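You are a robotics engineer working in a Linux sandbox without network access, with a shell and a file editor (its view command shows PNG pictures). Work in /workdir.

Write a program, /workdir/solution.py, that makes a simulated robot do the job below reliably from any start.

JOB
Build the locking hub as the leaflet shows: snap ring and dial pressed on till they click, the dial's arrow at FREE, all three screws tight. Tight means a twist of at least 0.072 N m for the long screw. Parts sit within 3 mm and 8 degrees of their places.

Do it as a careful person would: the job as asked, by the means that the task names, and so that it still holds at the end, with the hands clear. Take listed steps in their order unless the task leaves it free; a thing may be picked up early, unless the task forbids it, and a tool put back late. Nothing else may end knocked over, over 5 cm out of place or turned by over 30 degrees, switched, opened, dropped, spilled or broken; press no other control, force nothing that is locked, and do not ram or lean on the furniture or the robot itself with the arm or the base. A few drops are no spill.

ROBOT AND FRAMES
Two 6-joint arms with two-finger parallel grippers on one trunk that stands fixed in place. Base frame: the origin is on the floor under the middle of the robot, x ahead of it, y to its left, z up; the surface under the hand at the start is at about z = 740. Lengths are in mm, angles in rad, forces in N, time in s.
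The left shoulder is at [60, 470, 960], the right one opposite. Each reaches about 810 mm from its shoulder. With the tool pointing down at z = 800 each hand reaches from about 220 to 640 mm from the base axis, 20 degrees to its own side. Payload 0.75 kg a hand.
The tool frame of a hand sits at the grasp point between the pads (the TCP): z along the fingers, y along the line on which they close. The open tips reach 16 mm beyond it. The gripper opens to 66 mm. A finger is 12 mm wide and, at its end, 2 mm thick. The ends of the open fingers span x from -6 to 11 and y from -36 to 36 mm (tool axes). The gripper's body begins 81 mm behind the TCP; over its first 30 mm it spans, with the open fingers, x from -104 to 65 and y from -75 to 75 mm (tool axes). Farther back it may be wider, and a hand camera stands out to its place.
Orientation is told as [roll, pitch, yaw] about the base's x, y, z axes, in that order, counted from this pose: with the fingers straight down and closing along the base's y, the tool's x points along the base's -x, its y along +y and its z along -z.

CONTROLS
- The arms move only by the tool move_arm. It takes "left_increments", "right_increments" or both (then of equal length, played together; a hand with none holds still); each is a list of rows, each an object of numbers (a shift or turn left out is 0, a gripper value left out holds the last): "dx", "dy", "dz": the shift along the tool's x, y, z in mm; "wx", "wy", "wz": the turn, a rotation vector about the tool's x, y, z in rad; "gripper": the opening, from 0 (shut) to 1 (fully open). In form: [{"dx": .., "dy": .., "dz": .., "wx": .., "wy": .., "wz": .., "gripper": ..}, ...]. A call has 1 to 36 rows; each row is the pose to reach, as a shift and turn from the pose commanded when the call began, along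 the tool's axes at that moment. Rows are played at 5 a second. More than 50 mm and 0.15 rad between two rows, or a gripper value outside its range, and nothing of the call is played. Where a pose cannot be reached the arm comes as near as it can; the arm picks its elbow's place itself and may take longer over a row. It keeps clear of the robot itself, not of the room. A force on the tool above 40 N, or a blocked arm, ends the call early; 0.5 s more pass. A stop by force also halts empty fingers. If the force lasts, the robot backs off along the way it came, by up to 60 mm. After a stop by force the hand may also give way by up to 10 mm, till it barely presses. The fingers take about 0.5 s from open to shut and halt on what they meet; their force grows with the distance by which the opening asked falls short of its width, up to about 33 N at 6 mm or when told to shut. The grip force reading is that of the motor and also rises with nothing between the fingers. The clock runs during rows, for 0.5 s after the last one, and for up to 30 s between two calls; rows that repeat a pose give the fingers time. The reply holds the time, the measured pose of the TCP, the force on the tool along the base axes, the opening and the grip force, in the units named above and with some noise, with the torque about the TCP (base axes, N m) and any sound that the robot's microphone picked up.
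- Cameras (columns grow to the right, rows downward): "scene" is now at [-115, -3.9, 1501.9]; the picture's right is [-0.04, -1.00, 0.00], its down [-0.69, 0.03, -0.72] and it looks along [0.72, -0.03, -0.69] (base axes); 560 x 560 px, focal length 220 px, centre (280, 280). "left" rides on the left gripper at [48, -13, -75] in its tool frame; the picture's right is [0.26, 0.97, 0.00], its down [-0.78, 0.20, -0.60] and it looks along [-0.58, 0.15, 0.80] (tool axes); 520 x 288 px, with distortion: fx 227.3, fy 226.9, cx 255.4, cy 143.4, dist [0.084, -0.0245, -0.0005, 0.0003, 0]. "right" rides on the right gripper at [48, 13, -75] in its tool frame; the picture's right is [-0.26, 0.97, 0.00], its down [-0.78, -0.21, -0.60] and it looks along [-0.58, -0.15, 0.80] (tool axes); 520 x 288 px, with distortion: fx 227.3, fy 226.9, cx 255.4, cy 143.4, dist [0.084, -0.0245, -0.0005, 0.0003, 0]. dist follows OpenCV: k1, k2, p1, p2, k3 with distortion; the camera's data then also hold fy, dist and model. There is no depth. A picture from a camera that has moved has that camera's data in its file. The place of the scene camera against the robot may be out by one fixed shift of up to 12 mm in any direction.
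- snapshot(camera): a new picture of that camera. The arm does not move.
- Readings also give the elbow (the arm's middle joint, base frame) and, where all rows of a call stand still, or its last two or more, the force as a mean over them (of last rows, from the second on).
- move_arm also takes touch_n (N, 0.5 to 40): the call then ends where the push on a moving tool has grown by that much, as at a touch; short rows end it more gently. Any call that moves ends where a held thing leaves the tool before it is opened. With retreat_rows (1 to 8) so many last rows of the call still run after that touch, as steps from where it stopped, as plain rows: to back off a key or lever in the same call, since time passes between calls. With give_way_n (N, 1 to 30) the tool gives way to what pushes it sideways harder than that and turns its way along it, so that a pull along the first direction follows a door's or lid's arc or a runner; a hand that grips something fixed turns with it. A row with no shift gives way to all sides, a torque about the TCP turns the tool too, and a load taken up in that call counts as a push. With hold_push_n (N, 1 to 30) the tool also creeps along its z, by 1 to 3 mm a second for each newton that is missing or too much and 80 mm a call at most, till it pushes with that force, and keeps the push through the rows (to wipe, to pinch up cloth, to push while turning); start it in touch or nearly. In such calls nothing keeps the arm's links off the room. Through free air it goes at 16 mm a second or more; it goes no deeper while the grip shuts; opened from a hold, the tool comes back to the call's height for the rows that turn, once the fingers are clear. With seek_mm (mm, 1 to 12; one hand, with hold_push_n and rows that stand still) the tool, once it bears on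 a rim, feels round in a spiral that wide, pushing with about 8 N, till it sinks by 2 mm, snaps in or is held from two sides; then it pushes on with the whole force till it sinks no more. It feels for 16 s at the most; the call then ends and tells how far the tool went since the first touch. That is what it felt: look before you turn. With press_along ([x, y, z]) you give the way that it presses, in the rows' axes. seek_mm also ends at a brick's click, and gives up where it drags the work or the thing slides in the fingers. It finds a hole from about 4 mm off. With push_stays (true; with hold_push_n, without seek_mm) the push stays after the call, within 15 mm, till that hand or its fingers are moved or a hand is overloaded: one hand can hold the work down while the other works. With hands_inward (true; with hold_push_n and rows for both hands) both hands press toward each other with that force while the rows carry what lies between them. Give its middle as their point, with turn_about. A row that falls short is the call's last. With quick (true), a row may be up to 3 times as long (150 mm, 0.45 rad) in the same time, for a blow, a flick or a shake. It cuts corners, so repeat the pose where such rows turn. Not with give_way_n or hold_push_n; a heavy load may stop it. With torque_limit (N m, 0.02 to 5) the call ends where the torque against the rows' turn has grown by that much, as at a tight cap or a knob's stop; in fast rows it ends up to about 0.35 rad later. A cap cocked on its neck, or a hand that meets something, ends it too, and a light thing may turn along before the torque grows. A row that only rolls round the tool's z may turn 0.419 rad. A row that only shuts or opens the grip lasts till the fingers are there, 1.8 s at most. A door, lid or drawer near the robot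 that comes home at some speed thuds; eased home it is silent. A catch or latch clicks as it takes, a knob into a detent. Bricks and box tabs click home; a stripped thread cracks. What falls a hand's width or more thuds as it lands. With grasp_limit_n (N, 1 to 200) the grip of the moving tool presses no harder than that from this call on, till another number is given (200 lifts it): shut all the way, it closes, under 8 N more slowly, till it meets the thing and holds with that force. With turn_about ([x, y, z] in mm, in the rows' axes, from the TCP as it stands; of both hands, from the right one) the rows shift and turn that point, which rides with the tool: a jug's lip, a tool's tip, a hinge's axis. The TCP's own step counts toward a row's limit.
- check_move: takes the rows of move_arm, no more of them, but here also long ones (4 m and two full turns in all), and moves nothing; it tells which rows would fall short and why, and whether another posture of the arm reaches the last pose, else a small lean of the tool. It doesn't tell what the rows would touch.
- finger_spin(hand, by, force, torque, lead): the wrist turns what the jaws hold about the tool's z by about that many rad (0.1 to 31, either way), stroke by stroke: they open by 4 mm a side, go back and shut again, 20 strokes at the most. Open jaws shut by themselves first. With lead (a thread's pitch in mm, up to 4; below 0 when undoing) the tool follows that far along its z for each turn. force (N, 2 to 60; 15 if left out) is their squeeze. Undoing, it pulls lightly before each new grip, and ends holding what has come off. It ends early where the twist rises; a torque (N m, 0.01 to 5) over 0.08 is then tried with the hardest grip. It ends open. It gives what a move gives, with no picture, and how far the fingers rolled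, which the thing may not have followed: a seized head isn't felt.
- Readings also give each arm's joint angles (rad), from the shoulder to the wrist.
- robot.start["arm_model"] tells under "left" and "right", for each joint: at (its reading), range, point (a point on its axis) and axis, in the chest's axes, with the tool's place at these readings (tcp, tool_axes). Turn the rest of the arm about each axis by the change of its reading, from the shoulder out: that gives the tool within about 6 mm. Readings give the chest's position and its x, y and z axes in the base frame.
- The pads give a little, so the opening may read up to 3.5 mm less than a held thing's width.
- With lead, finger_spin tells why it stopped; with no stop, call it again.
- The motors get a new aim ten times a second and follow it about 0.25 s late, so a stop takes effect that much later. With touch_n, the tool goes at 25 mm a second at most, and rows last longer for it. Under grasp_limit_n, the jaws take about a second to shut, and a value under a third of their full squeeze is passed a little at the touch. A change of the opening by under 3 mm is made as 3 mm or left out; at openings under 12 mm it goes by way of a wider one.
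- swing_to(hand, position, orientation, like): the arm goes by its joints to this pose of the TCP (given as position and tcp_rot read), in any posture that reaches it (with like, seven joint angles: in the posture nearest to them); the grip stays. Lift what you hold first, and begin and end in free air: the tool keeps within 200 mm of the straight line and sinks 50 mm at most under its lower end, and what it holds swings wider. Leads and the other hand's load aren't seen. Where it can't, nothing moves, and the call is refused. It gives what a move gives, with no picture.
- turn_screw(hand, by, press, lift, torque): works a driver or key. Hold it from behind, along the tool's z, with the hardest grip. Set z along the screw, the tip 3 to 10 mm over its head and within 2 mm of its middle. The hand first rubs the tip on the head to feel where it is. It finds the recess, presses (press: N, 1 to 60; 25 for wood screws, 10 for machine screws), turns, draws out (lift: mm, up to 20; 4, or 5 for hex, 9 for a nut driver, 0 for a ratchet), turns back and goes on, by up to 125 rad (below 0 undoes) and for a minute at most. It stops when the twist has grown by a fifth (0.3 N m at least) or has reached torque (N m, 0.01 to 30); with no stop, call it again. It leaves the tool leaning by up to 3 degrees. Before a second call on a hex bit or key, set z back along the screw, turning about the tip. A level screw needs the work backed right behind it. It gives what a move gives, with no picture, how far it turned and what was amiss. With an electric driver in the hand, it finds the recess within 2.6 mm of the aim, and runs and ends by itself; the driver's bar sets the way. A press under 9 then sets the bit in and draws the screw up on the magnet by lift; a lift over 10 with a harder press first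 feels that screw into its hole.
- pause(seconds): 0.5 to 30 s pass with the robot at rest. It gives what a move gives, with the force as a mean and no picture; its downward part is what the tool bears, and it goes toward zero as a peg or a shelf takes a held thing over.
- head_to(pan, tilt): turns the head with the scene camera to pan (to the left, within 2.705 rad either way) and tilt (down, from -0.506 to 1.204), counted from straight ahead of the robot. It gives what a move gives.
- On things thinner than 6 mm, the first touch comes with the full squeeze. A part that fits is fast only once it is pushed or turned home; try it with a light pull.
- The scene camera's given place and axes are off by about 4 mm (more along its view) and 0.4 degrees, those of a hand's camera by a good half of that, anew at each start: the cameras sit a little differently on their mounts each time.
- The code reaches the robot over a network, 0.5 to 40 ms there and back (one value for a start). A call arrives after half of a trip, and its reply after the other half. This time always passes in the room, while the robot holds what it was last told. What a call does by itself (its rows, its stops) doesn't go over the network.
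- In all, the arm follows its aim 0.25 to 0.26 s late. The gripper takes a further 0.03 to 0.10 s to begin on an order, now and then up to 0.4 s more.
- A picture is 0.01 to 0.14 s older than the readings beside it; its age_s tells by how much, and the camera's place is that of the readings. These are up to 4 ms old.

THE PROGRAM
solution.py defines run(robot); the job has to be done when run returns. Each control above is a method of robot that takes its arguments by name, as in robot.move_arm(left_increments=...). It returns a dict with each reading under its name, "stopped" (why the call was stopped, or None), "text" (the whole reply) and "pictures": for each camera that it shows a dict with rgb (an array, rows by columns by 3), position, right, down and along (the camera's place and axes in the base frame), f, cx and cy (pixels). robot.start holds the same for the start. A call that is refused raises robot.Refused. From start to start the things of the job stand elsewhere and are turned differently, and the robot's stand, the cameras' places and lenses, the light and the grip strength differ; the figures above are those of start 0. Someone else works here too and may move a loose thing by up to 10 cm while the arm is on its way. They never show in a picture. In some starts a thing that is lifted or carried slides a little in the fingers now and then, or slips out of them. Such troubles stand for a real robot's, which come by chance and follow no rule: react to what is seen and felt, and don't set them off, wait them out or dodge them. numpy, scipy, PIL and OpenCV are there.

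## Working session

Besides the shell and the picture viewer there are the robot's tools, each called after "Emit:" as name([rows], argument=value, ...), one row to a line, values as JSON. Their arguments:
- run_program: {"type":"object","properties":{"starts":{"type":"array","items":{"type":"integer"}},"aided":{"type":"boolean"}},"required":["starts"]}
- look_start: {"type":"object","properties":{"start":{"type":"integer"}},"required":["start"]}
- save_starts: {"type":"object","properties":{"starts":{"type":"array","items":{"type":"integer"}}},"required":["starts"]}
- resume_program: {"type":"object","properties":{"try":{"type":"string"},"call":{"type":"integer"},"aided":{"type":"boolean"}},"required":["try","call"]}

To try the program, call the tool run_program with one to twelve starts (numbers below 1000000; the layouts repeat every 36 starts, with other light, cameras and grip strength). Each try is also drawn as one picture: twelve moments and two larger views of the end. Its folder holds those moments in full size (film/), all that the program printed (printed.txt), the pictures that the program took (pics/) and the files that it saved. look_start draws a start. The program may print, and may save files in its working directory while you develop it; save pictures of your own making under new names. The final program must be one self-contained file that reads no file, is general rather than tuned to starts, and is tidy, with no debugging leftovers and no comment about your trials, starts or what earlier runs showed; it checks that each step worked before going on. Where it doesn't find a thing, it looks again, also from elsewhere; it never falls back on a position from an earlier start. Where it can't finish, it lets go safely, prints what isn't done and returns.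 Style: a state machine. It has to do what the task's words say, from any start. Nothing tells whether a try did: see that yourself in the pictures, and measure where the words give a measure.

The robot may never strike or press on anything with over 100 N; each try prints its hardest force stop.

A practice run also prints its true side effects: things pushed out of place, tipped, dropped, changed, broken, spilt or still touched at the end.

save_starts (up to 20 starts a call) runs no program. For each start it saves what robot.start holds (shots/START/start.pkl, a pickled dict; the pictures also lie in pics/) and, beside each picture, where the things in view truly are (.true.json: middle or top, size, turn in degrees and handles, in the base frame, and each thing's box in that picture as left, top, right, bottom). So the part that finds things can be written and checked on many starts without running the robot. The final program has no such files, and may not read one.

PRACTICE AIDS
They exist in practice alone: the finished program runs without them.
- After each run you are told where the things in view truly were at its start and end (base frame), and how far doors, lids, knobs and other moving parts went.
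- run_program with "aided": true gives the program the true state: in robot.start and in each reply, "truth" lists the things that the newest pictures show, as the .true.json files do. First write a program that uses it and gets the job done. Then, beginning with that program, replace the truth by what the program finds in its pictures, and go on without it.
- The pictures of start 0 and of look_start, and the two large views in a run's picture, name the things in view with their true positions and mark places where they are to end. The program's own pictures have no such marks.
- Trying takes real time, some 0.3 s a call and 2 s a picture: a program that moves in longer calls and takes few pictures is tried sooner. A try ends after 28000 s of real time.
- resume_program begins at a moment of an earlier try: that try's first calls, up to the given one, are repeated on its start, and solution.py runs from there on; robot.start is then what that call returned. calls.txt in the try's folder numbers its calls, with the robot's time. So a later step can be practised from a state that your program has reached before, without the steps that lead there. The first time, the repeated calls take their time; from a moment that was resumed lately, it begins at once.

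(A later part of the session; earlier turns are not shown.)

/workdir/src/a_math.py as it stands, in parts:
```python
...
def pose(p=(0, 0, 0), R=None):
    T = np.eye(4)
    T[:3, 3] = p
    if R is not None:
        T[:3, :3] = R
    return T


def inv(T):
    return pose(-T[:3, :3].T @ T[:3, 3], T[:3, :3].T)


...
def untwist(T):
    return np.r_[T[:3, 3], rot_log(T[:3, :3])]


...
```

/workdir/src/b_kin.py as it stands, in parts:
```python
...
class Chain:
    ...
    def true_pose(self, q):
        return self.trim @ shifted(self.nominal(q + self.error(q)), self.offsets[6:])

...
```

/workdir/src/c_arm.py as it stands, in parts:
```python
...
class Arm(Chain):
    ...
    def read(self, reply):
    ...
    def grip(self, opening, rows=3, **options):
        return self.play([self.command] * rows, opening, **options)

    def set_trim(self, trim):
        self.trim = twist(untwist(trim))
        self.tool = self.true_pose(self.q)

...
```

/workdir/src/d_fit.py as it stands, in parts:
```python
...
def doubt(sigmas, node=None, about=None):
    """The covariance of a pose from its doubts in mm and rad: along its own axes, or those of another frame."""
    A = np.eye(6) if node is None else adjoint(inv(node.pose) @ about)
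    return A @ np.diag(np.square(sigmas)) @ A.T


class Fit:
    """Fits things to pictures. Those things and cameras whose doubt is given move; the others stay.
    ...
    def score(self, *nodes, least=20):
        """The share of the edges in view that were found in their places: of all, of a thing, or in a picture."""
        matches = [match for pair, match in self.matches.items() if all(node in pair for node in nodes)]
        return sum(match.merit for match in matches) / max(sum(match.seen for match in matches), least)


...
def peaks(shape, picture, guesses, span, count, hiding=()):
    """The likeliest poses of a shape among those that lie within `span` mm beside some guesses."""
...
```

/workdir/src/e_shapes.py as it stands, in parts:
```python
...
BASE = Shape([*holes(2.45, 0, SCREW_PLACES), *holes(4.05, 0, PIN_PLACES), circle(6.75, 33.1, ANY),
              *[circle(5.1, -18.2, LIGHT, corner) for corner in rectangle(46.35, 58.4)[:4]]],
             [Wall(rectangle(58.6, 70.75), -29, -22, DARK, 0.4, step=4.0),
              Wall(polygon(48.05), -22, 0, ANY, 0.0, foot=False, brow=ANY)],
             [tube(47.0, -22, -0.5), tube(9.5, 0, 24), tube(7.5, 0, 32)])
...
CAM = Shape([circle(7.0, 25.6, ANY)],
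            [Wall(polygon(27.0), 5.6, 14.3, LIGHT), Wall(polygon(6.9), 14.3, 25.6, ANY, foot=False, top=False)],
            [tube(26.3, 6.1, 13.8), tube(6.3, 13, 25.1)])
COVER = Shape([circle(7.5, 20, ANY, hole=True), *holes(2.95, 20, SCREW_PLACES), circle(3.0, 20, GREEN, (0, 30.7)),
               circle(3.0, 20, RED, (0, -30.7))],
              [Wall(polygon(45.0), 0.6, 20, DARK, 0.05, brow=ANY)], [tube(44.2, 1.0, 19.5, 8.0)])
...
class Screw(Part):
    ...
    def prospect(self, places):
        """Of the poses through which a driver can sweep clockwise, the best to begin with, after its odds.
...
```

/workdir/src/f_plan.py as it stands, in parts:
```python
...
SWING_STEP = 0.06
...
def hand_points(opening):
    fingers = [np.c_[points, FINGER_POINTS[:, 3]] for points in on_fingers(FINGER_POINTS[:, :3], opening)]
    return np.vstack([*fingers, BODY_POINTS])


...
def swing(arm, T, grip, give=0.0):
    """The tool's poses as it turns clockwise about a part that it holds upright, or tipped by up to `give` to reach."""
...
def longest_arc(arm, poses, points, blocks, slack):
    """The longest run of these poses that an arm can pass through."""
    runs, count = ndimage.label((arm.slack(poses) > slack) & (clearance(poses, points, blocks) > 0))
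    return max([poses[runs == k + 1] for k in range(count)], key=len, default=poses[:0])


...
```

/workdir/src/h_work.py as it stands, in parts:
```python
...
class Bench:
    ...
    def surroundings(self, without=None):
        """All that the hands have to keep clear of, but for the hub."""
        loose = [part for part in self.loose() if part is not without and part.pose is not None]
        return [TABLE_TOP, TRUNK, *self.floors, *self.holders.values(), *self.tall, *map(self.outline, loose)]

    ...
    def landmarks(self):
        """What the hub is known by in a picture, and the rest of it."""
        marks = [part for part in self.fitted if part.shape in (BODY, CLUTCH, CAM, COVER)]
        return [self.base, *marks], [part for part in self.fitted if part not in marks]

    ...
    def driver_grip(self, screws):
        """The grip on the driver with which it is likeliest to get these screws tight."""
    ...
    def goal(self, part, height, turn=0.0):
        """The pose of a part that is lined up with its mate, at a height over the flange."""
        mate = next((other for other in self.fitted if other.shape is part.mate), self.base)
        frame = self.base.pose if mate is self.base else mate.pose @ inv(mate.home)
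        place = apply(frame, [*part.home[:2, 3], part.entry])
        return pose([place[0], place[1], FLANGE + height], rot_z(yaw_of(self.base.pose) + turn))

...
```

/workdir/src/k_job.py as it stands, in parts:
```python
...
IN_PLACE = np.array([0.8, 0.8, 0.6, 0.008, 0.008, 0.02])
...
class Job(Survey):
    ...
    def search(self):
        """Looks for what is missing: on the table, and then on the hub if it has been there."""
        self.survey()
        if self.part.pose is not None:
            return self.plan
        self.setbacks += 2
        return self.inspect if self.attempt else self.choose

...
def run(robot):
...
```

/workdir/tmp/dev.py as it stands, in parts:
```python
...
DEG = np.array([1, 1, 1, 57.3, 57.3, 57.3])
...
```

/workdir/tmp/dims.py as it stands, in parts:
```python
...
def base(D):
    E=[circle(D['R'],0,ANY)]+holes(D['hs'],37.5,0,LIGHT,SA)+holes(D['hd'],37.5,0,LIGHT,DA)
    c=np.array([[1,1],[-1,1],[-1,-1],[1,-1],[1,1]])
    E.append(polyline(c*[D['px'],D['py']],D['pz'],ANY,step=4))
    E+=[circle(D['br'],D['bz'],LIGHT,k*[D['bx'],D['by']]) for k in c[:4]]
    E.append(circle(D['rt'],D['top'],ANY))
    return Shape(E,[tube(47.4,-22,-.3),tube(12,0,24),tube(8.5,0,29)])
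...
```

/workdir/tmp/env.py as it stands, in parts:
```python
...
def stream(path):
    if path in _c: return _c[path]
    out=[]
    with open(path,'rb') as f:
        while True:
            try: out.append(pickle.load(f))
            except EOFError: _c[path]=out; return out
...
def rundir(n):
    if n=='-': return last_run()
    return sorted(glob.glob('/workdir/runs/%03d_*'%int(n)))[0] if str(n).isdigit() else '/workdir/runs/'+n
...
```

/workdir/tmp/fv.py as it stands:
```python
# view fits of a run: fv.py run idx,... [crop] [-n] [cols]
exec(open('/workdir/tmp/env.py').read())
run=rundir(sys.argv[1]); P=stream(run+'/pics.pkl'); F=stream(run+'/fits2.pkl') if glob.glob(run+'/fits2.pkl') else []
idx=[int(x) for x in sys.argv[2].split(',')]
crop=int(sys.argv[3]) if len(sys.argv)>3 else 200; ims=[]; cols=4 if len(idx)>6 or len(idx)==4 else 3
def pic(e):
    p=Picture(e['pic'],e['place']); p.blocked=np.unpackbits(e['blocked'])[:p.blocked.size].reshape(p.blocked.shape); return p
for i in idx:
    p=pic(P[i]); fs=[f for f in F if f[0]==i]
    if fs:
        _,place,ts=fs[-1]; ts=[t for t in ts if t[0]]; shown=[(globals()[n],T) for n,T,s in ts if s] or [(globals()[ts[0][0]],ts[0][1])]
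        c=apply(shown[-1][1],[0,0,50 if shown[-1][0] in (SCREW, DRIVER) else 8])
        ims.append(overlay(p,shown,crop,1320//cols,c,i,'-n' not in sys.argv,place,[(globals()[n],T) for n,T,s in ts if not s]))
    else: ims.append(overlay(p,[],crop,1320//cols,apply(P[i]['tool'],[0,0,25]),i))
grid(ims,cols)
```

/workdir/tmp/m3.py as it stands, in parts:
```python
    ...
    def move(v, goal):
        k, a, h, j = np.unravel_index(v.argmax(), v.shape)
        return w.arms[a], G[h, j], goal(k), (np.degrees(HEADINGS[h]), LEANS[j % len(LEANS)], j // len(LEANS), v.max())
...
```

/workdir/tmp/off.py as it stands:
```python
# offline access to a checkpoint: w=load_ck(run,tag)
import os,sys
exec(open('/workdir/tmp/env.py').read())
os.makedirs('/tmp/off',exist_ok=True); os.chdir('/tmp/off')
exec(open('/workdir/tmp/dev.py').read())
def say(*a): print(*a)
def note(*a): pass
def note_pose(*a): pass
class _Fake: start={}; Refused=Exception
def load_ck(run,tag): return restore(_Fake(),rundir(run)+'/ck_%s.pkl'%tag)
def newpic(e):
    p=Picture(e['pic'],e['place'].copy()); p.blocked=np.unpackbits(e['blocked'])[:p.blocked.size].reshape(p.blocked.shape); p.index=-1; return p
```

View /workdir/tmp/v.png

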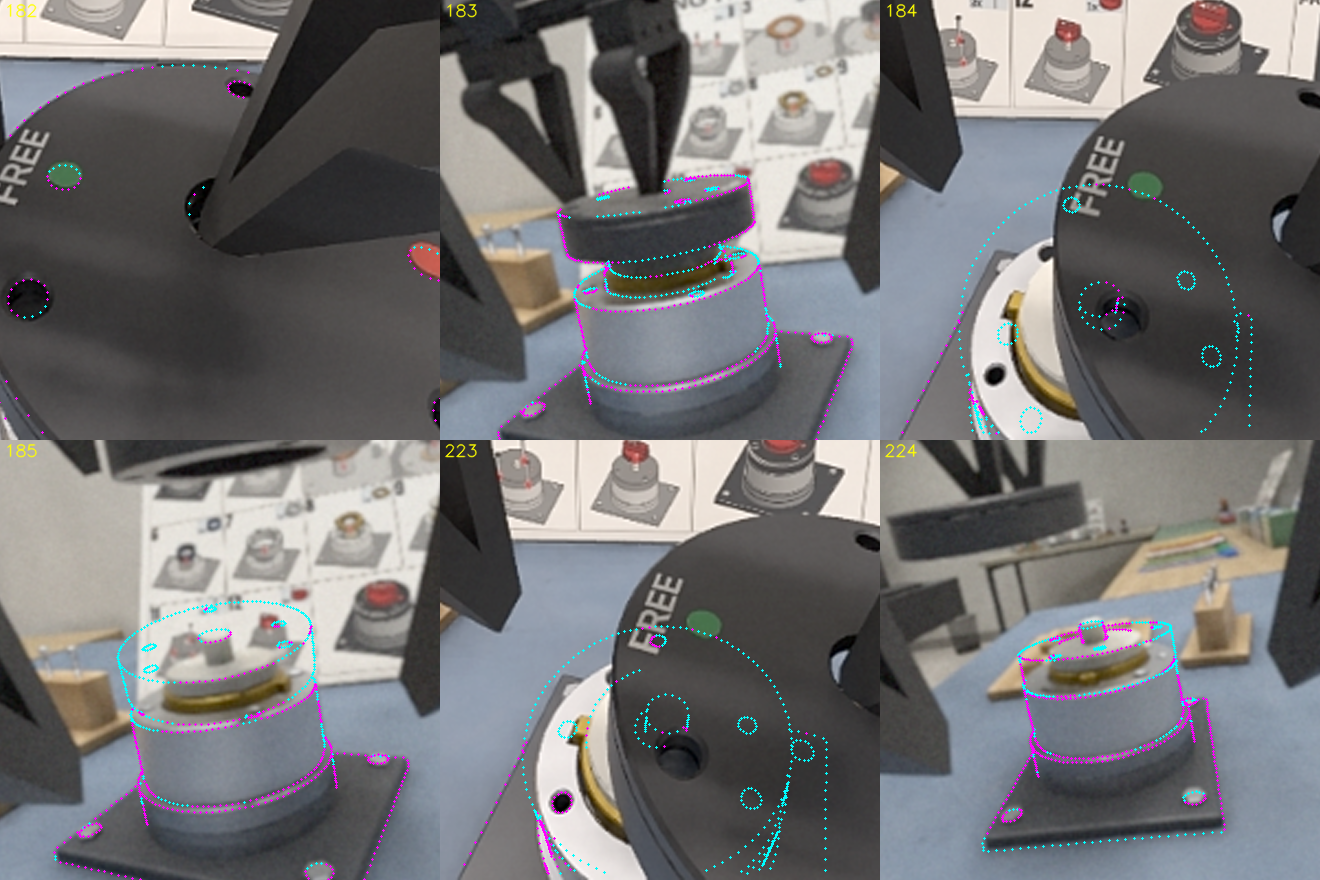

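```bash
cd /workdir; cat > tmp/t29.py <<'EOF'
import re,glob
rows=[]
for f in sorted(glob.glob('/workdir/runs/0[56]*_start*/dbg.txt')):
    L=open(f).read().split('\n'); run=f.split('/')[-2]
    if int(run[:3])<55: continue
    for i,l in enumerate(L):
        if l.startswith('PLAN hub cover') and 'SHOVE' not in l:
            j=i+1
            while j<len(L) and not L[j].startswith(('PLAN','TROUBLE','== c1','ALIGN')): j+=1
            seg=L[i:j+1]; lean=float(re.search(r'lean (\S+)',l)[1]); drag=' True' in l
            miss=[re.findall(r'-?\d+\.?\d*',s.split(')')[1])[-1] for s in seg if s.startswith('  miss (')]
            wd=[re.search(r'width (\S+)',s)[1] for s in seg if s.startswith('  width')]
            z=[re.findall(r'-?\d+\.?\d*',s)[-1] for s in seg if s.startswith('  second pic')]
            slid=[s.split('slid')[1] for s in seg if s.startswith('  hand pics')]
            off=[s.split('off')[1].split(']')[0] for s in seg if s.startswith('    off')]
            ins=[re.sub(r'hub \[.*?\]','',s.split('part')[1].split('TRUE')[0]) for s in seg if s.startswith('  inspect')]
            if miss: rows.append((drag,float(miss[-1]),'%s lean %.2f z %s miss %s w %s rel%s] -> %s | %s'%(run[:3]+run[9:],lean,z[0][:5],','.join(miss),wd[0] if wd else '',re.sub(' +',' ',off[-1]) if off else '',re.sub(' +',' ',ins[0]) if ins else '',seg[-1][:28] if not seg[-1].startswith('== c1') else '')))
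for d,m,s in sorted(rows):
    if not d or m<-2: print('D' if d else ' ',s)
EOF
python3 tmp/t29.py | cut -c1-190
```

```text
  06423 lean 0.20 z 741.6 miss -5.09 w 41.0 rel [-0.5 0. 53.7 -0.2 -0. 0.2] ->  [0.84 0.75] off [-0.1 0.1 1.2 0.2 -0.2 0.3]  | 
  06533 lean 0.20 z 741.7 miss -4.87 w 40.4 rel [ 0.4 0.3 53.8 -0. 0.2 0. ] ->  [0.17 0.23] off [ -0.8 -0.7 11. 3.2 -11.7 32.9]  | TROUBLE Trouble the hub cove
  06426 lean 0.10 z 742.5 miss -4.15 w 40.9 rel [ 0. 0.8 52.9 0.2 -0.1 -0.2] ->  [0.87 0.8 ] off [ 0.2 0.9 1. 0.2 0.1 -0.7]  | 
  061150 lean 0.00 z 742.7 miss -4.14 w 40.2 rel] ->  | PLAN hub cover left worth 1.
  063189 lean 0.10 z 740.8 miss -4.06 w 39.9 rel] ->  | PLAN hub cover left worth 1.
  061155 lean 0.00 z 740.7 miss -3.99 w 40.3 rel [ 0.8 0.3 52.8 -0.3 -0.1 -0.1] ->  [0.83 0.65] off [ 0.7 1.1 7.2 0.3 -0.2 -8.1]  | ALIGN error -8.1 hole [37.5 
  061145 lean 0.00 z 742.1 miss -3.91 w 41.1 rel [ 0.6 0.6 51.9 -0.2 0.4 0. ] ->  [0.81 0.76] off [ 0.9 0.5 10.9 -2.4 -12.8 11.3]  | ALIGN error 9.7 hole [37.5  
  06431 lean 0.28 z 741.0 miss -3.86 w 40.3 rel [-0. -0.1 51.7 0. 0. 0.1] ->  [0.84 0.72] off [ 0.3 1.4 0.9 -0.6 0.1 -0.5]  | 
  06425 lean 0.20 z 740.8 miss -3.84 w 40.3 rel] ->  | PLAN hub cover right worth 1
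  06431 lean 0.20 z 741.4 miss -3.71 w 40.0 rel] ->  | PLAN hub cover left worth 1.
  061163 lean 0.20 z 741.1 miss -3.68 w 40.6 rel [ 0.2 -0.7 51.4 -0.2 0.2 -0. ] ->  [0.83 0.76] off [-0.3 -1.2 6.9 0.3 -0.2 -5.1]  | ALIGN error -5.1 hole [37.5 
  06557 lean 0.00 z 741.1 miss -3.52 w 40.1 rel [-0.3 0.7 52.7 0.2 -0.3 -0.1] ->  [0.81 0.68] off [ 0.9 1. 0.9 -0.3 1.4 0.1]  | 
  065184 lean 0.35 z 742.6 miss -3.36 w 40.8 rel [-0.8 -0.2 51.3 0.3 0. 0.1] ->  [0.8 0.8] off [-0.2 0.8 0.6 -0.1 -0. 0.4]  | 
  061153 lean 0.20 z 741.3 miss -3.34 w 40.5 rel] ->  | PLAN hub cover left worth 1.
  06565 lean 0.00 z 742.1 miss -3.31 w 40.9 rel [-0.5 -0.7 53.2 -0.4 0.2 -0.5] ->  [0.87 0.77] off [ 1.2 -0.2 0.9 -0.2 0.1 -1. ]  | 
  06421 lean 0.00 z 740.8 miss -3.25 w 41.9 rel [ 0.6 -0.1 51.2 0. -0.1 0. ] ->  [0.81 0.77] off [ 0.5 -1.1 1. 0.1 -0.2 -1.3]  | 
  06422 lean 0.00 z 741.3 miss -3.21 w 40.3 rel [-0.3 -0.2 51.9 1.1 -0.4 -0.6] ->  [0.82 0.67] off [ 0.1 -1. 1.3 -0.2 -0.3 -1. ]  | 
  06560 lean 0.00 z 741.4 miss -2.95 w 40.1 rel [-0.5 -0.1 50.2 -0. -0.4 0.1] ->  [0.87 0.66] off [-0.1 -0.1 0.8 -0.8 1.6 1.3]  | 
  06532 lean 0.00 z 742.0 miss -2.84 w 40.3 rel [-0.1 0.1 51. -0. -0.1 -0.2] ->  [0.87 0.67] off [ 0.1 0.4 0.9 -0.2 -0.1 0. ]  | 
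  06425 lean 0.28 z 742.5 miss -2.63 w 39.8 rel [ 0.1 0.6 51.4 0.4 -0.2 0.1] ->  [0.78 0.83] off [-0.4 -1. 0.8 -0.1 0.7 0.4]  | 
  063189 lean 0.35 z 740.7 miss -2.45 w 40.2 rel] ->  | 
  061144 lean 0.28 z 741.0 miss -2.25 w 40.2 rel [-0.1 -0.3 52.5 -0.1 0.2 -0.2] ->  [0.81 0.56] off [ 0.1 -1.2 7. 0.2 -0. -7.6]  | ALIGN error -7.6 hole [37.5 
  061147 lean 0.28 z 741.9 miss -2.24 w 39.6 rel [ 0.5 -0.2 51.7 0.3 0. -0.3] ->  [0.81 0.7 ] off [ 0.6 1.5 6.7 -0.2 0.3 6. ]  | ALIGN error 6.0 hole [37.5  
  061162 lean 0.35 z 741.8 miss -2.24 w 40.0 rel [ 0.1 -0.5 51.5 0.2 0. -0.4] ->  [0.81 0.66] off [ 1.3 1. 7. -0.6 0.2 6.5]  | ALIGN error 6.5 hole [37.5  
  06535 lean 0.00 z 740.9 miss -2.16 w 40.0 rel [ 0.1 0.4 50.9 0.7 -0.1 -0.1] ->  [0.87 0.65] off [ 0.3 -0.2 1. 0.3 0.3 -0.2]  | 
  06562 lean 0.20 z 741.9 miss -2.1 w 39.8 rel [-0. 0.4 51.5 -0.2 -0.1 -0.3] ->  [0.86 0.72] off [-0.7 -0.5 0.6 -0.2 0.4 0.8]  | 
  06565 lean 0.28 z 741.9 miss -2.1 w 40.1 rel] ->  | PLAN hub cover left worth 2.
  06427 lean 0.28 z 741.8 miss -2.02 w 40.6 rel [ 0.4 0.5 50.3 0.4 -1.4 0.8] ->  [0.79 0.74] off [ 1. 0. 0.7 0.5 0.3 -1.3]  | 
  061145 lean 0.28 z 741.5 miss 3.66,0.83,0.64,-1.99 w 40.7 rel] ->  | PLAN hub cover left worth 2.
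  061150 lean 0.35 z 741.4 miss -1.88 w 40.5 rel [ 0.3 -0.4 50.9 -0.4 -1. 0. ] ->  [0.84 0.74] off [ 0.2 0.2 6.8 -0.2 0.2 -10.1]  | ALIGN error -10.1 hole [37.5
  06534 lean 0.10 z 742.4 miss -1.82 w 40.3 rel] ->  | PLAN hub cover right worth 1
  061155 lean 0.00 z 743.1 miss -1.81 w 40.3 rel] ->  | PLAN hub cover left worth 2.
  06430 lean 0.28 z 742.2 miss -1.8 w 39.8 rel [ 0.5 0.1 49.8 0.6 -0.4 0.2] ->  [0.06 0.34] off [ 0.2 -1.2 7. 8.5 -2. -2.5]  | TROUBLE Trouble the hub cove
  06564 lean 0.28 z 741.6 miss -1.52 w 39.8 rel [-0.5 0.5 50. -0.1 0.2 -0.2] ->  [0.82 0.71] off [-0.3 -1.4 2. 0.3 -0.3 0.5]  | 
  061153 lean 0.35 z 741.3 miss -1.45 w 41.1 rel] ->  | PLAN hub cover left worth 1.
  06556 lean 0.10 z 739.6 miss -1.39 w 40.0 rel [-0.2 0.1 52.9 -0.4 -0.1 0.1] ->  [0.73 0.64] off [-1.5 0.4 1.3 -1.2 0.4 1.4]  | 
  06429 lean 0.00 z 742.3 miss -1.33 w 40.2 rel [-0.2 0.7 50. 0.4 -0.2 0.1] ->  [0.8 0.79] off [-0.4 0.7 1. -0.2 0.3 0.9]  | 
  061149 lean 0.35 z 741.5 miss 3.3,3.31,1.58,-1.24 w 40.3 rel [-0.5 -0.4 49.8 0.6 -0.5 0.1] ->  [0.77 0.74] off [ 0.2 1.1 6.6 -0.8 -0.1 23. ]  | ALIGN error 23.0 hole [37.5 
  061153 lean 0.35 z 743.0 miss -1.13 w 41.0 rel [ 1.2 1.6 59.1 -7.9 -7.2 0.9] ->  | TROUBLE Trouble the hand met
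  06566 lean 0.28 z 741.7 miss -0.68 w 40.1 rel [ 0.7 0.2 50.1 1.7 -1.8 0.2] ->  [0.85 0.85] off [ 0.7 -0.9 10.8 -13.4 0. -0.8]  | 
  06564 lean 0.35 z 739.6 miss -0.43 w 39.8 rel] ->  | PLAN hub cover right worth 2
  061153 lean 0.35 z 741.9 miss -0.4 w 40.3 rel] ->  | PLAN hub cover left worth 1.
  06534 lean 0.28 z 741.7 miss 0.02 w 40.3 rel [ 0.3 0.6 48.7 1.8 -2. -0.1] ->  [0.82 0.77] off [ 0.7 -0.6 0.8 -0.1 0.5 -0.1]  | 
  061161 lean 0.35 z 738.1 miss 1.07,0.35,0.35,0.45,0.33 w 41.0 rel [-0.1 -0.5 48.7 -0.3 -0.2 -0. ] ->  [0.78 0.71] off [ -0.2 -2.2 6.2 1.8 -0. -12.2]  | ALIGN error -12.2 hole [37.5
  061153 lean 0.28 z 741.6 miss 2.43,2.26,2.37,2.44,2.55 w 36.4 rel] ->  | TROUBLE Trouble the fingers 
  06556 lean 0.10 z 740.0 miss 5.5,5.44,5.63,5.73,5.83 w 0.0 rel] ->  | TROUBLE Trouble the fingers 
```

```bash
cd /workdir; export OMP_NUM_THREADS=1 OPENBLAS_NUM_THREADS=1; cat > tmp/t30.py <<'EOF'
import re,glob,collections
R=collections.defaultdict(list)
for f in sorted(glob.glob('/workdir/runs/0[56]*_start*/dbg.txt')):
    run=f.split('/')[-2]
    if int(run[:3]) not in (55,58,61,64,65): continue
    s=open(f).read(); n=int(run.split('start')[1])
    b=re.findall(r'calibrated.*\[\s*(\S+)\s+(\S+)\s*\]\n',s); d=re.findall(r'PLAN stubby screwdriver (\w+) worth (\S+) at \[\s*(\S+)\s+(\S+)',s)
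    e=re.search(r'END t \d+ real \d+ fitted (\d+) tight (\d)',s)
    if b: R[n%36].append((run[:3],round(float(b[-1][0])),round(float(b[-1][1])),(d[0][0][0],d[0][2],d[0][3]) if d else None,len(d),len(re.findall('TIGHTEN',s)),e and e[1]+'/'+e[2]))
for k in sorted(R):
    r=R[k]; print(k,r[-1][1:3],next((x[3] for x in r if x[3]),None),' '.join('%s:p%d,t%d,%s'%(x[0],x[4],x[5],x[6]) for x in r))
EOF
python3 tmp/t30.py
```

```text
0 (493, -65) ('r', '605.', '-360.') 055:p2,t4,14/3 061:p2,t7,14/3
1 (445, 137) ('r', '665.', '-147.') 055:p0,t0,10/0 061:p2,t5,14/3
2 (448, 89) ('l', '515.', '-90.') 055:p5,t4,14/3 061:p0,t0,1/0
3 (501, -15) ('r', '607.', '-247.') 055:p2,t4,14/3 061:p1,t4,14/3
4 (496, -17) ('r', '553.', '-337.') 055:p1,t3,14/3 061:p0,t0,9/0 065:p1,t4,14/3
5 (499, -9) ('r', '622.', '-217.') 055:p3,t4,14/3 061:p2,t6,13/3
6 (547, 34) ('r', '601.', '-279.') 055:p8,t3,13/0 058:p0,t0,9/0 061:p3,t7,14/3
7 (491, 137) ('r', '645.', '-152.') 055:p19,t12,13/2 058:p2,t4,14/3
8 (445, 37) ('r', '586.', '-169.') 058:p2,t7,14/3
9 (546, 26) ('r', '634.', '-292.') 055:p6,t6,14/3 058:p3,t10,14/3 061:p2,t5,14/3
10 (504, 89) ('r', '565.', '-269.') 055:p11,t9,13/1 058:p4,t7,14/3
11 (492, 83) ('r', '623.', '-195.') 058:p4,t6,13/1 061:p1,t4,14/3
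12 (441, -68) ('r', '524.', '-301.') 058:p1,t3,14/3
13 (496, -63) ('r', '622.', '-394.') 058:p1,t3,14/3
14 (493, 86) ('r', '478.', '-187.') 055:p4,t8,14/3 058:p1,t3,14/3
15 (446, 35) ('r', '587.', '-217.') 058:p1,t3,14/3
16 (437, 87) ('r', '547.', '-114.') 058:p1,t3,14/3
17 (445, -65) ('r', '578.', '-251.') 055:p1,t3,14/3 061:p0,t0,13/0
18 (498, -9) ('r', '639.', '-341.') 058:p0,t0,9/0 061:p1,t3,14/3
19 (448, -12) ('r', '583.', '-324.') 061:p1,t3,14/3
20 (547, 135) ('r', '701.', '-88.') 064:p0,t0,9/0 065:p14,t6,13/1
21 (442, 139) ('l', '515.', '-152.') 064:p4,t6,13/0 065:p1,t3,14/3
22 (441, -69) ('r', '576.', '-312.') 064:p1,t3,14/3
23 (501, 83) ('r', '671.', '-89.') 064:p2,t5,14/3
24 (438, 38) ('r', '546.', '-203.') 064:p0,t0,None 065:p1,t4,14/3
25 (497, -16) ('r', '538.', '-365.') 064:p2,t5,14/3
26 (498, 82) ('r', '635.', '-242.') 064:p3,t7,14/3 065:p1,t3,14/3
27 (495, -13) ('r', '607.', '-266.') 064:p2,t5,14/3
28 (492, -16) ('r', '460.', '-316.') 064:p0,t0,9/0 065:p2,t6,14/3
29 (494, 133) ('r', '617.', '-165.') 064:p5,t3,14/3 065:p3,t5,14/3
30 (496, -21) ('r', '664.', '-252.') 064:p0,t0,9/0 065:p1,t3,14/3
31 (548, 85) ('r', '672.', '-252.') 064:p3,t6,14/3
32 (444, -62) ('r', '559.', '-377.') 065:p2,t5,14/3
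33 (504, 90) None 065:p0,t0,9/0
34 (490, -10) ('r', '591.', '-316.') 065:p1,t3,14/3
35 (496, -113) ('r', '535.', '-422.') 065:p1,t4,14/3
```

```bash
cd /workdir; export OMP_NUM_THREADS=1 OPENBLAS_NUM_THREADS=1; grep -E "^  hub .* pic (36[4-6]|37[6-8]|39[1-7]|44[2-4]) " runs/065_start56/dbg.txt | cut -c1-100; python3 tmp/fv.py 065_start56 364,365,366,376,377,378,391,442 260
```

```text
  hub left pic 364 score 0.53 [-2.68 -1.88 -3.52  1.18 -0.56 -0.83]
  hub left pic 365 score 0.51 [ 0.66  0.71  0.05  0.92 -1.11  0.63]
  hub left pic 366 score 0.54 [-3.05 -1.36 -2.35  1.16 -0.46 -0.83]
  hub left pic 376 score 0.53 [ 1.78  1.18  0.13  0.84 -1.4   0.95]
  hub left pic 377 score 0.53 [-0.22 -1.35 -2.62  1.26 -0.48  0.17]
  hub left pic 378 score 0.51 [ 0.02  0.11 -1.1   1.13 -1.07  0.84]
  hub left pic 391 score 0.54 [-0.24 -0.45 -0.27  1.23 -1.15 -0.27]
  hub left pic 392 score 0.50 [-0.19  0.8   0.81  1.04 -1.14  0.47]
  hub left pic 393 score 0.60 [ 0.76 -0.52 -0.6   1.64 -1.33 -0.11]
  hub left pic 395 score 0.51 [-0.55  0.95  0.88 -0.54  0.26  0.97]
  hub left pic 396 score 0.54 [-2.96  0.07 -2.65 -0.08  0.74 -0.42]
  hub left pic 397 score 0.53 [ 0.44  0.68  0.23 -0.13  0.15  1.15]
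  hub left pic 442 score 0.57 [ 0.68 -3.13 -1.74  1.01 -0.77  0.05]
  hub left pic 444 score 0.56 [-0.75  2.81  1.98  0.21 -0.49  0.94]
```

View /workdir/tmp/v.png

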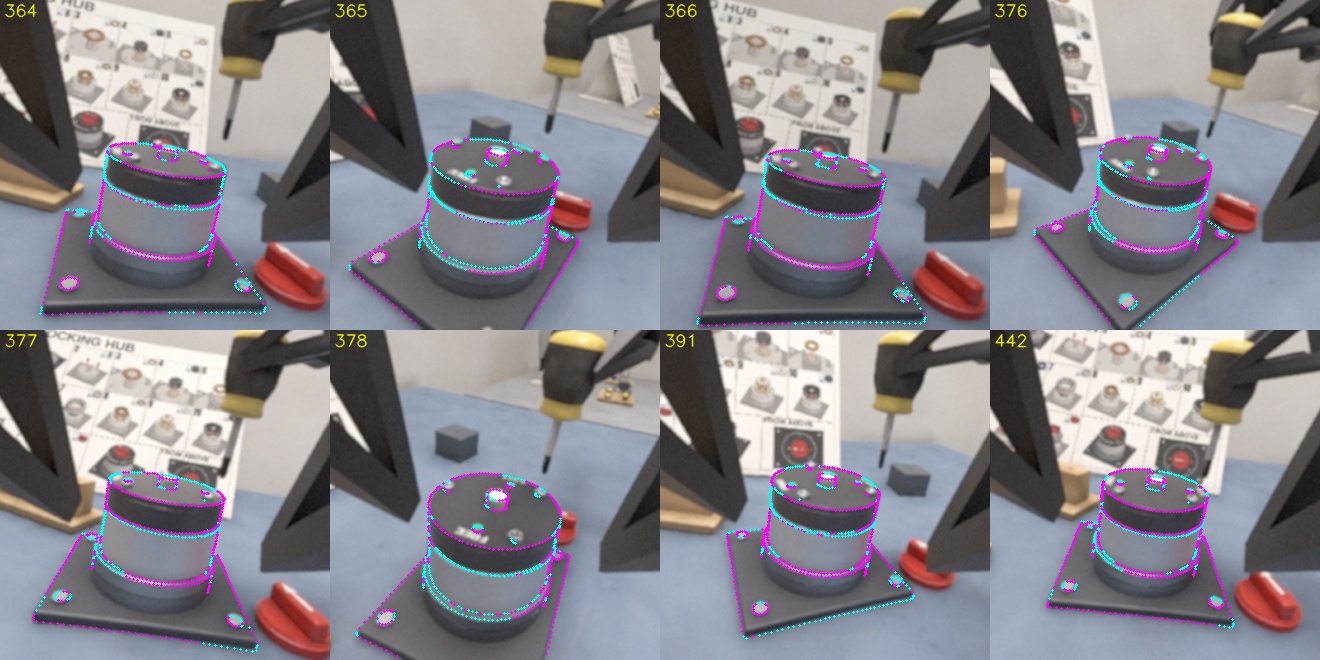

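```bash
cd /workdir; export OMP_NUM_THREADS=1 OPENBLAS_NUM_THREADS=1; sed -n '/^class Fit/,$p' src/d_fit.py | head -150; python3 - <<'EOF'
import re,glob,numpy as np
for f in sorted(glob.glob('/workdir/runs/06[45]_start*/dbg.txt')):
    s=open(f).read(); a=s.split('== c10 ')
    g=lambda t:np.array([float(x) for x in re.findall(r'  hub \w+ pic \d+ score (\S+)',t)])
    e=g(a[0]); l=g(a[1]) if len(a)>1 else []
    print(f.split('/')[-2][2:],'early',np.sort(e)[:4],'late',np.sort(l)[:5], len(l) and np.median(l))
EOF
```

```text
class Fit:
    """Fits things to pictures. Those things and cameras whose doubt is given move; the others stay.

    `riding` names the camera that a thing is carried with. `hiding` lists things that only hide the others.
    """

    def __init__(self, things, pictures, doubts, reaches=(5, 3, 2), starts=(), riding=(), hiding=()):
        self.poses = {node: node.pose for node in (*things, *pictures, *hiding)}
        self.poses.update(starts)
        self.slots = {node: slice(6 * k, 6 * k + 6) for k, node in enumerate(doubts)}
        for reach in reaches:
            views = [(picture, thing, self.visible(thing, picture, (*things, *hiding)))
                     for picture in pictures for thing in things]
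            self.matches = {(picture, thing): Match(picture, self.between(picture, thing), edges, reach)
                            for picture, thing, edges in views if len(edges)}
            for k in range(4):
                self.settle(doubts, dict(riding), max(0.5, 0.35 * reach * 0.7 ** k))

    def between(self, a, b):
        return inv(self.poses[a]) @ self.poses[b]

    def visible(self, thing, picture, others):
        return edges_in_view(thing.shape, self.poses[thing], self.poses[picture][:3, 3],
                             [(other.shape, self.poses[other]) for other in others if other is not thing])

    def settle(self, doubts, riding, scale):
        """One step toward the poses that agree best with the matches and with what was believed."""
        ties = [(*pair, *match.weigh(self.between(*pair), scale)) for pair, match in self.matches.items()]
        for node, covariance in doubts.items():
            carrier, information = riding.get(node), np.linalg.inv(covariance)
            believed = self.poses[carrier] @ inv(carrier.pose) @ node.pose if carrier else node.pose
            ties.append((carrier, node, information, -information @ untwist(inv(believed) @ self.poses[node])))
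        self.information, total = np.zeros((6 * len(doubts),) * 2), np.zeros(6 * len(doubts))
        for a, b, information, pull in ties:
            A = np.zeros((6, len(total)))
            if a in self.slots:
                A[:, self.slots[a]] = -adjoint(self.between(b, a))
            if b in self.slots:
                A[:, self.slots[b]] = np.eye(6)
            self.information += A.T @ information @ A
            total += A.T @ pull
        step = np.linalg.solve(self.information, total)
        for node, slot in self.slots.items():
            self.poses[node] = self.poses[node] @ twist(step[slot])

    def covariance(self, node):
        return np.linalg.inv(self.information)[self.slots[node], self.slots[node]]

    def score(self, *nodes, least=20):
        """The share of the edges in view that were found in their places: of all, of a thing, or in a picture."""
        matches = [match for pair, match in self.matches.items() if all(node in pair for node in nodes)]
        return sum(match.merit for match in matches) / max(sum(match.seen for match in matches), least)


def agreement(shape, picture, T, shifts, hiding=()):
    """How well the outline of a shape at pose T lies on the picture's edges, for each of some shifts."""
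    edges = edges_in_view(shape, T, picture.pose[:3, 3], [(other.shape, other.pose) for other in hiding])
    if not len(edges):
        return np.zeros(len(shifts))
    edges = edges[::1 + len(edges) * len(shifts) // 150000]
    across = project_edges(picture, inv(picture.pose) @ T, edges)[2]
    uv = picture.project(apply(T, edges[:, :3])[:, None] + shifts)
    slope = sample(picture.blurred, uv + across[:, None] / 2) - sample(picture.blurred, uv - across[:, None] / 2)
    clear = picture.clear(uv)
    return (np.clip(edge_strength(slope, edges) / 4, -0.3, 1) * clear).sum(0) / np.maximum(clear.sum(0), len(edges) / 2)


def peaks(shape, picture, guesses, span, count, hiding=()):
    """The likeliest poses of a shape among those that lie within `span` mm beside some guesses."""
    step = max(norm(guesses[0][:3, 3] - picture.pose[:3, 3]) / 150.0, span / 40.0)
    ticks = np.arange(-int(span / step), int(span / step) + 1) * step
    shifts, found = np.array([[x, y, 0.0] for x in ticks for y in ticks]), []
    for guess in guesses:
        value = agreement(shape, picture, guess, shifts, hiding).reshape(len(ticks), -1)
        found += [(value.flat[k], shifted(guess, shifts[k]))
                  for k in np.flatnonzero(value == ndimage.maximum_filter(value, 5))]
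    return [T for _, T in sorted(found, key=lambda peak: -peak[0])[:count]]


def best_turns(shape, pictures, T, period, count=2):
    """The likeliest turns of a shape about its own axis."""
    turns = [T @ pose(R=rot_z(a)) for a in np.arange(0, period, 0.06)]
    merit = [sum(agreement(shape, picture, S, np.zeros((1, 3)))[0] for picture in pictures) for S in turns]
    best = np.flatnonzero(merit == ndimage.maximum_filter1d(merit, 5, mode="wrap"))
    return [turns[k] for k in sorted(best, key=lambda k: -merit[k])[:count]]


def refine(shape, pictures, T, sigmas, reaches=(5, 3, 2), hiding=()):
    """The score and the pose of a shape that is fitted from a guess."""
    thing = Thing(shape, T)
    fit = Fit([thing], pictures, {thing: doubt(sigmas, thing, pose(T[:3, 3]))}, reaches, hiding=hiding)
    return fit.score(), fit.poses[thing]


def spots(shape, pictures, guesses, span, sigmas, period=0.0, tries=3, hiding=()):
    """Poses of a shape near some guesses, the likeliest first; at any turn if its look repeats only after `period`."""
    starts = peaks(shape, pictures[-1], guesses, span, tries, hiding)
    if period:
        centred = [refine(shape, pictures, T, np.r_[sigmas[:5], 1e-3], (4, 2), hiding)[1] for T in starts]
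        starts = [S for T in centred for S in best_turns(shape, pictures, T, period)]
    return ranked((-score, T) for score, T in (refine(shape, pictures, T, sigmas, hiding=hiding) for T in starts))


def spot(shape, pictures, guesses, span, sigmas, period=0.0, tries=3, hiding=()):
    """The score and the pose of a shape near some guesses."""
    return refine(shape, pictures, spots(shape, pictures, guesses, span, sigmas, period, tries, hiding)[0], sigmas, (2,), hiding)


def cross_in(picture, middle):
    """How clearly a picture shows a screw's light cross near a point, and how that is turned."""
    ticks = np.arange(-3.0, 3.1, 0.2)
    centres = middle + np.array([[x, y, 0] for x, y in product(ticks, ticks)])
    rings = np.array([polar(radius, k * np.pi / 16) for radius in (1.5, 1.9, 2.3, 2.7) for k in range(32)])
    tones = sample(picture.tones, picture.project(centres[:, None] + rings)).mean(2).reshape(-1, 4, 32).mean(1)
    waves = np.fft.ifft(tones)[:, 1:16]
    wave = waves[(abs(waves[:, 3]) - 0.3 * np.linalg.norm(waves[:, :3], axis=1)).argmax()]
    return abs(wave[3]) / (norm(abs(wave)) + 1e-6), np.angle(wave[3]) / 4


def fit_mount(data, sign, width):
    """A hand camera's true place on its hand, from the outline of the fingers."""
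    near, far, back, outer = FINGER
    one = [(0.85 * near + 0.15 * far, 0.85 * far + 0.15 * near, [0, -1, 1], 8),
           (0.97 * far + 0.03 * back, back, [-1, -1, 0], 25), (0.95 * near + 0.05 * outer, outer, [1, 0, 0.3], 25)]
    edges = [segment(*on_fingers(np.array([a, b]), width)[k], np.array(out) * [1, side, 1], DARK, n)
             for a, b, out, n in one for k, side in enumerate((1, -1))]
    fingers, picture = Thing(Shape(edges), inv(nominal_mount(sign))), Picture(data, np.eye(4))
    fits = [Fit([fingers], [picture], {fingers: doubt([3, 3, 3, 0.004, 0.004, 0.004])}, (8, 5, 3, 2),
                {fingers: fingers.pose @ pose(3.5 * (np.array(shift) - 1))}) for shift in np.ndindex(3, 3, 3)]
    best = max(fits, key=Fit.score)
    return best.score(), inv(best.poses[fingers])
4_start20 early [0.72 0.73 0.76 0.76] late [] 0
4_start21 early [0.66 0.66 0.67 0.69] late [0.56 0.56 0.59 0.6  0.6 ] 0.67
4_start22 early [0.63 0.64 0.72 0.72] late [0.63 0.64 0.64 0.67 0.68] 0.71
4_start23 early [0.68 0.71 0.71 0.79] late [0.24 0.65 0.68 0.69 0.7 ] 0.73
4_start24 early [0.79 0.79 0.81 0.83] late [] 0
4_start25 early [0.75 0.77 0.78 0.78] late [0.14 0.59 0.66 0.66 0.67] 0.71
4_start26 early [0.7  0.74 0.78 0.78] late [0.66 0.66 0.66 0.68 0.68] 0.75
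4_start27 early [0.63 0.64 0.68 0.73] late [0.08 0.58 0.61 0.62 0.63] 0.7
4_start28 early [0.67 0.68 0.69 0.69] late [] 0
4_start29 early [0.65 0.72 0.74 0.74] late [0.61 0.62 0.63 0.65 0.65] 0.69
4_start30 early [0.35 0.36 0.42 0.42] late [] 0
4_start31 early [0.61 0.73 0.74 0.76] late [0.26 0.54 0.67 0.69 0.7 ] 0.74
5_start184 early [0.72 0.79 0.8  0.8 ] late [0.1  0.11 0.12 0.71 0.72] 0.745
5_start32 early [0.67 0.76 0.78 0.78] late [0.65 0.68 0.7  0.72 0.72] 0.75
5_start33 early [0.39 0.4  0.4  0.41] late [] 0
5_start34 early [0.55 0.7  0.71 0.73] late [0.48 0.52 0.55 0.55 0.58] 0.67
5_start35 early [0.71 0.77 0.79 0.79] late [0.68 0.68 0.69 0.71 0.72] 0.755
5_start56 early [0.56 0.58 0.6  0.61] late [0.5  0.51 0.51 0.51 0.53] 0.57
5_start57 early [0.65 0.66 0.72 0.73] late [0.64 0.64 0.66 0.68 0.68] 0.695
5_start60 early [0.54 0.61 0.64 0.72] late [0.63 0.63 0.64 0.64 0.66] 0.7
5_start62 early [0.67 0.72 0.76 0.77] late [0.62 0.67 0.67 0.67 0.68] 0.72
5_start64 early [0.64 0.69 0.69 0.7 ] late [0.11 0.58 0.58 0.59 0.59] 0.65
5_start65 early [0.7  0.74 0.79 0.8 ] late [0.64 0.7  0.7  0.71 0.72] 0.77
5_start66 early [0.73 0.81 0.81 0.82] late [0.07 0.64 0.66 0.66 0.67] 0.735
```

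```bash
cd /workdir; export OMP_NUM_THREADS=1 OPENBLAS_NUM_THREADS=1; cat > tmp/t31.py <<'EOF'
exec(open('/workdir/tmp/off.py').read())
w=load_ck('065_start56','d12_1'); P=stream(rundir('065_start56')+'/pics.pkl')
marks,rest=w.landmarks()
for m in marks[1:]: print(m.name,untwist(inv(w.base.pose@m.home)@m.pose)*DEG)
for i in (364,365,366,376,378):
    p=newpic(P[i]); out=[]
    for mode in range(3):
        doubts={p:doubt([6,6,6,.03,.03,.03],p,w.base.pose)}
        if mode==1: doubts.update({m:doubt(IN_PLACE) for m in marks if m.shape in (CAM,COVER)})
        if mode==2: doubts.update({m:doubt(3*IN_PLACE) for m in marks[1:]})
        starts=[w.base.pose@inv(T)@p.pose for T in peaks(BASE,p,[w.base.pose],14,4,w.fitted)]
        fit=max((Fit(marks,[p],doubts,(8,5,3,2),{p:s},hiding=rest) for s in starts),key=Fit.score)
        print(i,mode,'%.2f'%fit.score(),np.array([fit.score(m) for m in marks]),untwist(inv(w.base.pose)@p.pose@inv(fit.poses[p])@w.base.pose)*DEG, untwist(inv(marks[1].pose)@fit.poses[marks[1]])*DEG)
EOF
python3 tmp/t31.py; grep -E "^mount|calibrated" runs/065_start56/dbg.txt | sed -n '1,2p;10p;$p' | cut -c1-200;  grep -E "^mount|calibrated" runs/065_start65/dbg.txt | sed -n '1,2p;10p;$p' | cut -c1-200
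```

```text
hub body [0. 0. 0. 0. 0. 0.]
clutch ring [0. 0. 0. 0. 0. 0.]
nylon cam [ 0.97  0.59  1.62 -0.9   0.41 89.94]
hub cover [ 0.96  0.57  0.61 -1.    0.74  0.65]
364 0 0.53 [0.62 0.46 0.   0.47 0.48] [-2.68 -1.88 -3.52  1.18 -0.56 -0.83] [0. 0. 0. 0. 0. 0.]
364 1 0.61 [0.67 0.48 0.   0.45 0.66] [-2.94 -1.79 -3.49  0.94 -0.22 -0.8 ] [0. 0. 0. 0. 0. 0.]
364 2 0.64 [0.72 0.48 0.   0.48 0.68] [-2.27 -1.34 -3.81  0.23  0.36 -0.7 ] [-1.04 -0.6  -0.24  0.31  0.43 -0.44]
365 0 0.51 [0.69 0.37 0.   0.73 0.41] [ 0.66  0.71  0.05  0.92 -1.11  0.63] [0. 0. 0. 0. 0. 0.]
365 1 0.59 [0.71 0.39 0.   0.71 0.59] [ 0.86  0.35 -0.5   0.73 -1.25  0.58] [0. 0. 0. 0. 0. 0.]
365 2 0.61 [0.77 0.37 0.   0.72 0.62] [ 1.06  0.58 -0.49  0.13 -1.09  0.13] [-1.04  2.11 -1.39 -0.24 -0.51 -0.08]
366 0 0.54 [0.6  0.46 0.   0.52 0.52] [-3.05 -1.36 -2.35  1.16 -0.46 -0.83] [0. 0. 0. 0. 0. 0.]
366 1 0.60 [0.63 0.46 0.   0.52 0.68] [-2.91 -1.31 -2.5   1.   -0.23 -0.82] [0. 0. 0. 0. 0. 0.]
366 2 0.63 [0.7  0.46 0.   0.49 0.7 ] [-1.58 -0.8  -2.88  0.16 -0.   -0.68] [-1.3  -0.71 -0.12  0.5   0.39 -0.4 ]
376 0 0.53 [0.66 0.41 0.   0.7  0.45] [ 1.78  1.18  0.13  0.84 -1.4   0.95] [0. 0. 0. 0. 0. 0.]
376 1 0.62 [0.74 0.47 0.   0.65 0.61] [ 2.85  0.69 -0.82  0.76 -1.4   0.61] [0. 0. 0. 0. 0. 0.]
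376 2 0.62 [0.68 0.49 0.   0.7  0.63] [2.24 1.6  1.15 0.54 0.14 0.09] [-1.48  1.1  -0.57  0.12  0.05  0.01]
378 0 0.51 [0.64 0.23 0.   0.72 0.54] [ 0.02  0.11 -1.1   1.13 -1.07  0.84] [0. 0. 0. 0. 0. 0.]
378 1 0.63 [0.78 0.35 0.   0.74 0.68] [ 0.45  0.48 -2.07  0.61 -0.85  0.15] [0. 0. 0. 0. 0. 0.]
378 2 0.62 [0.83 0.31 0.   0.74 0.65] [ 0.49  1.11 -1.3   0.05 -0.56  0.16] [-0.52  2.78 -1.43 -0.08 -0.41 -0.73]
mount left 0.99
mount right 0.98
  calibrated 8 rms 1.39 [-2.23 -0.12  0.54  5.58 -0.01 -0.07  1.44  0.71  6.03] [-0.22 -0.14  0.73  0.94 -2.42 -1.83 -1.45 -0.75  7.91] [547.45 135.42]
  calibrated 82 rms 3.07 [-1.48  0.62  0.18  5.53  0.12  0.73  4.25  3.83  9.24] [ 0.74  0.47  0.44  0.09 -2.27 -0.47  2.5  -3.19 10.7 ] [547.45 135.42]
mount left 0.99
mount right 0.95
  calibrated 8 rms 0.71 [ 0.49  0.57  0.35 -0.16 -1.05 -5.13  0.17  0.74  5.12] [ 0.7   0.51  0.4  -2.74  0.66  0.13 -0.14 -0.73  7.56] [494.39 132.74]
  calibrated 53 rms 1.52 [ 0.13  0.92 -0.13  0.27 -0.23 -5.74  0.81 -0.7   6.1 ] [ 0.8   0.44  0.29 -2.72  0.94  0.26  1.08 -0.57  6.72] [494.39 132.74]
```

```bash
cd /workdir; export OMP_NUM_THREADS=1 OPENBLAS_NUM_THREADS=1; cat > tmp/t32.py <<'EOF'
exec(open('/workdir/tmp/off.py').read())
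def say(*a): pass
import glob
for run in sys.argv[1:]:
    w=load_ck(run,'d1[012]_1'.replace('[012]',sorted(glob.glob(rundir(run)+'/ck_d1?_1.pkl'),key=os.path.getmtime)[0][-7]))
    d=w.driver; arm=w.move.arm; q,held=w.driver_rest
    for a in w.arms: a.set_trim(np.eye(4))
    d.pose=arm.true_pose(q)@held; arm.held=None; w.setbacks=0
    out=[]
    for s in w.parts[10:13]:
        s.tries=0; m=w.driver_grip([s])
        if not m.arm: out.append('none'); continue
        arc=longest_arc(m.arm,swing(m.arm,w.goal(s,d.entry),m.grip,d.give),hand_points(d.span),w.surroundings(d),2.0)
        out.append('%s lean %.2f arc %3.0f odds %.2f worth %.1f'%(m.arm.side[0],np.arccos(-m.grip[2,2]),np.degrees(SWING_STEP*len(arc)),s.prospect(arc@inv(m.grip))[0],m.worth))
    print(run,np.round(w.base.pose[:2,3]),np.round(d.pose[:2,3]),' | '.join(out),flush=True)
EOF
python3 tmp/t32.py 065_start56 065_start65 064_start31 064_start26 064_start23 061_start145 061_start150 061_start153 061_start155 065_start66
```

```text
Traceback (most recent call last):
  File "/workdir/tmp/t32.py", line 11, in <module>
    s.tries=0; m=w.driver_grip([s])
                 ~~~~~~~~~~~~~^^^^^
  File "/workdir/src/h_work.py", line 407, in driver_grip
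    odds = [screw.prospect(arc @ inv(grip))[0] for screw, arc in zip(screws, arcs)]
            ~~~~~~~~~~~~~~^^^^^^^^^^^^^^^^^
  File "/workdir/src/e_shapes.py", line 139, in prospect
    idle = (yaw_of(places)[:, None] - self.cross + doubts) % (np.pi / 2)
            ~~~~~~~~~~~~~~~~~~~~~~~~^~~~~~~~~~~~
TypeError: unsupported operand type(s) for -: 'float' and 'NoneType'
```

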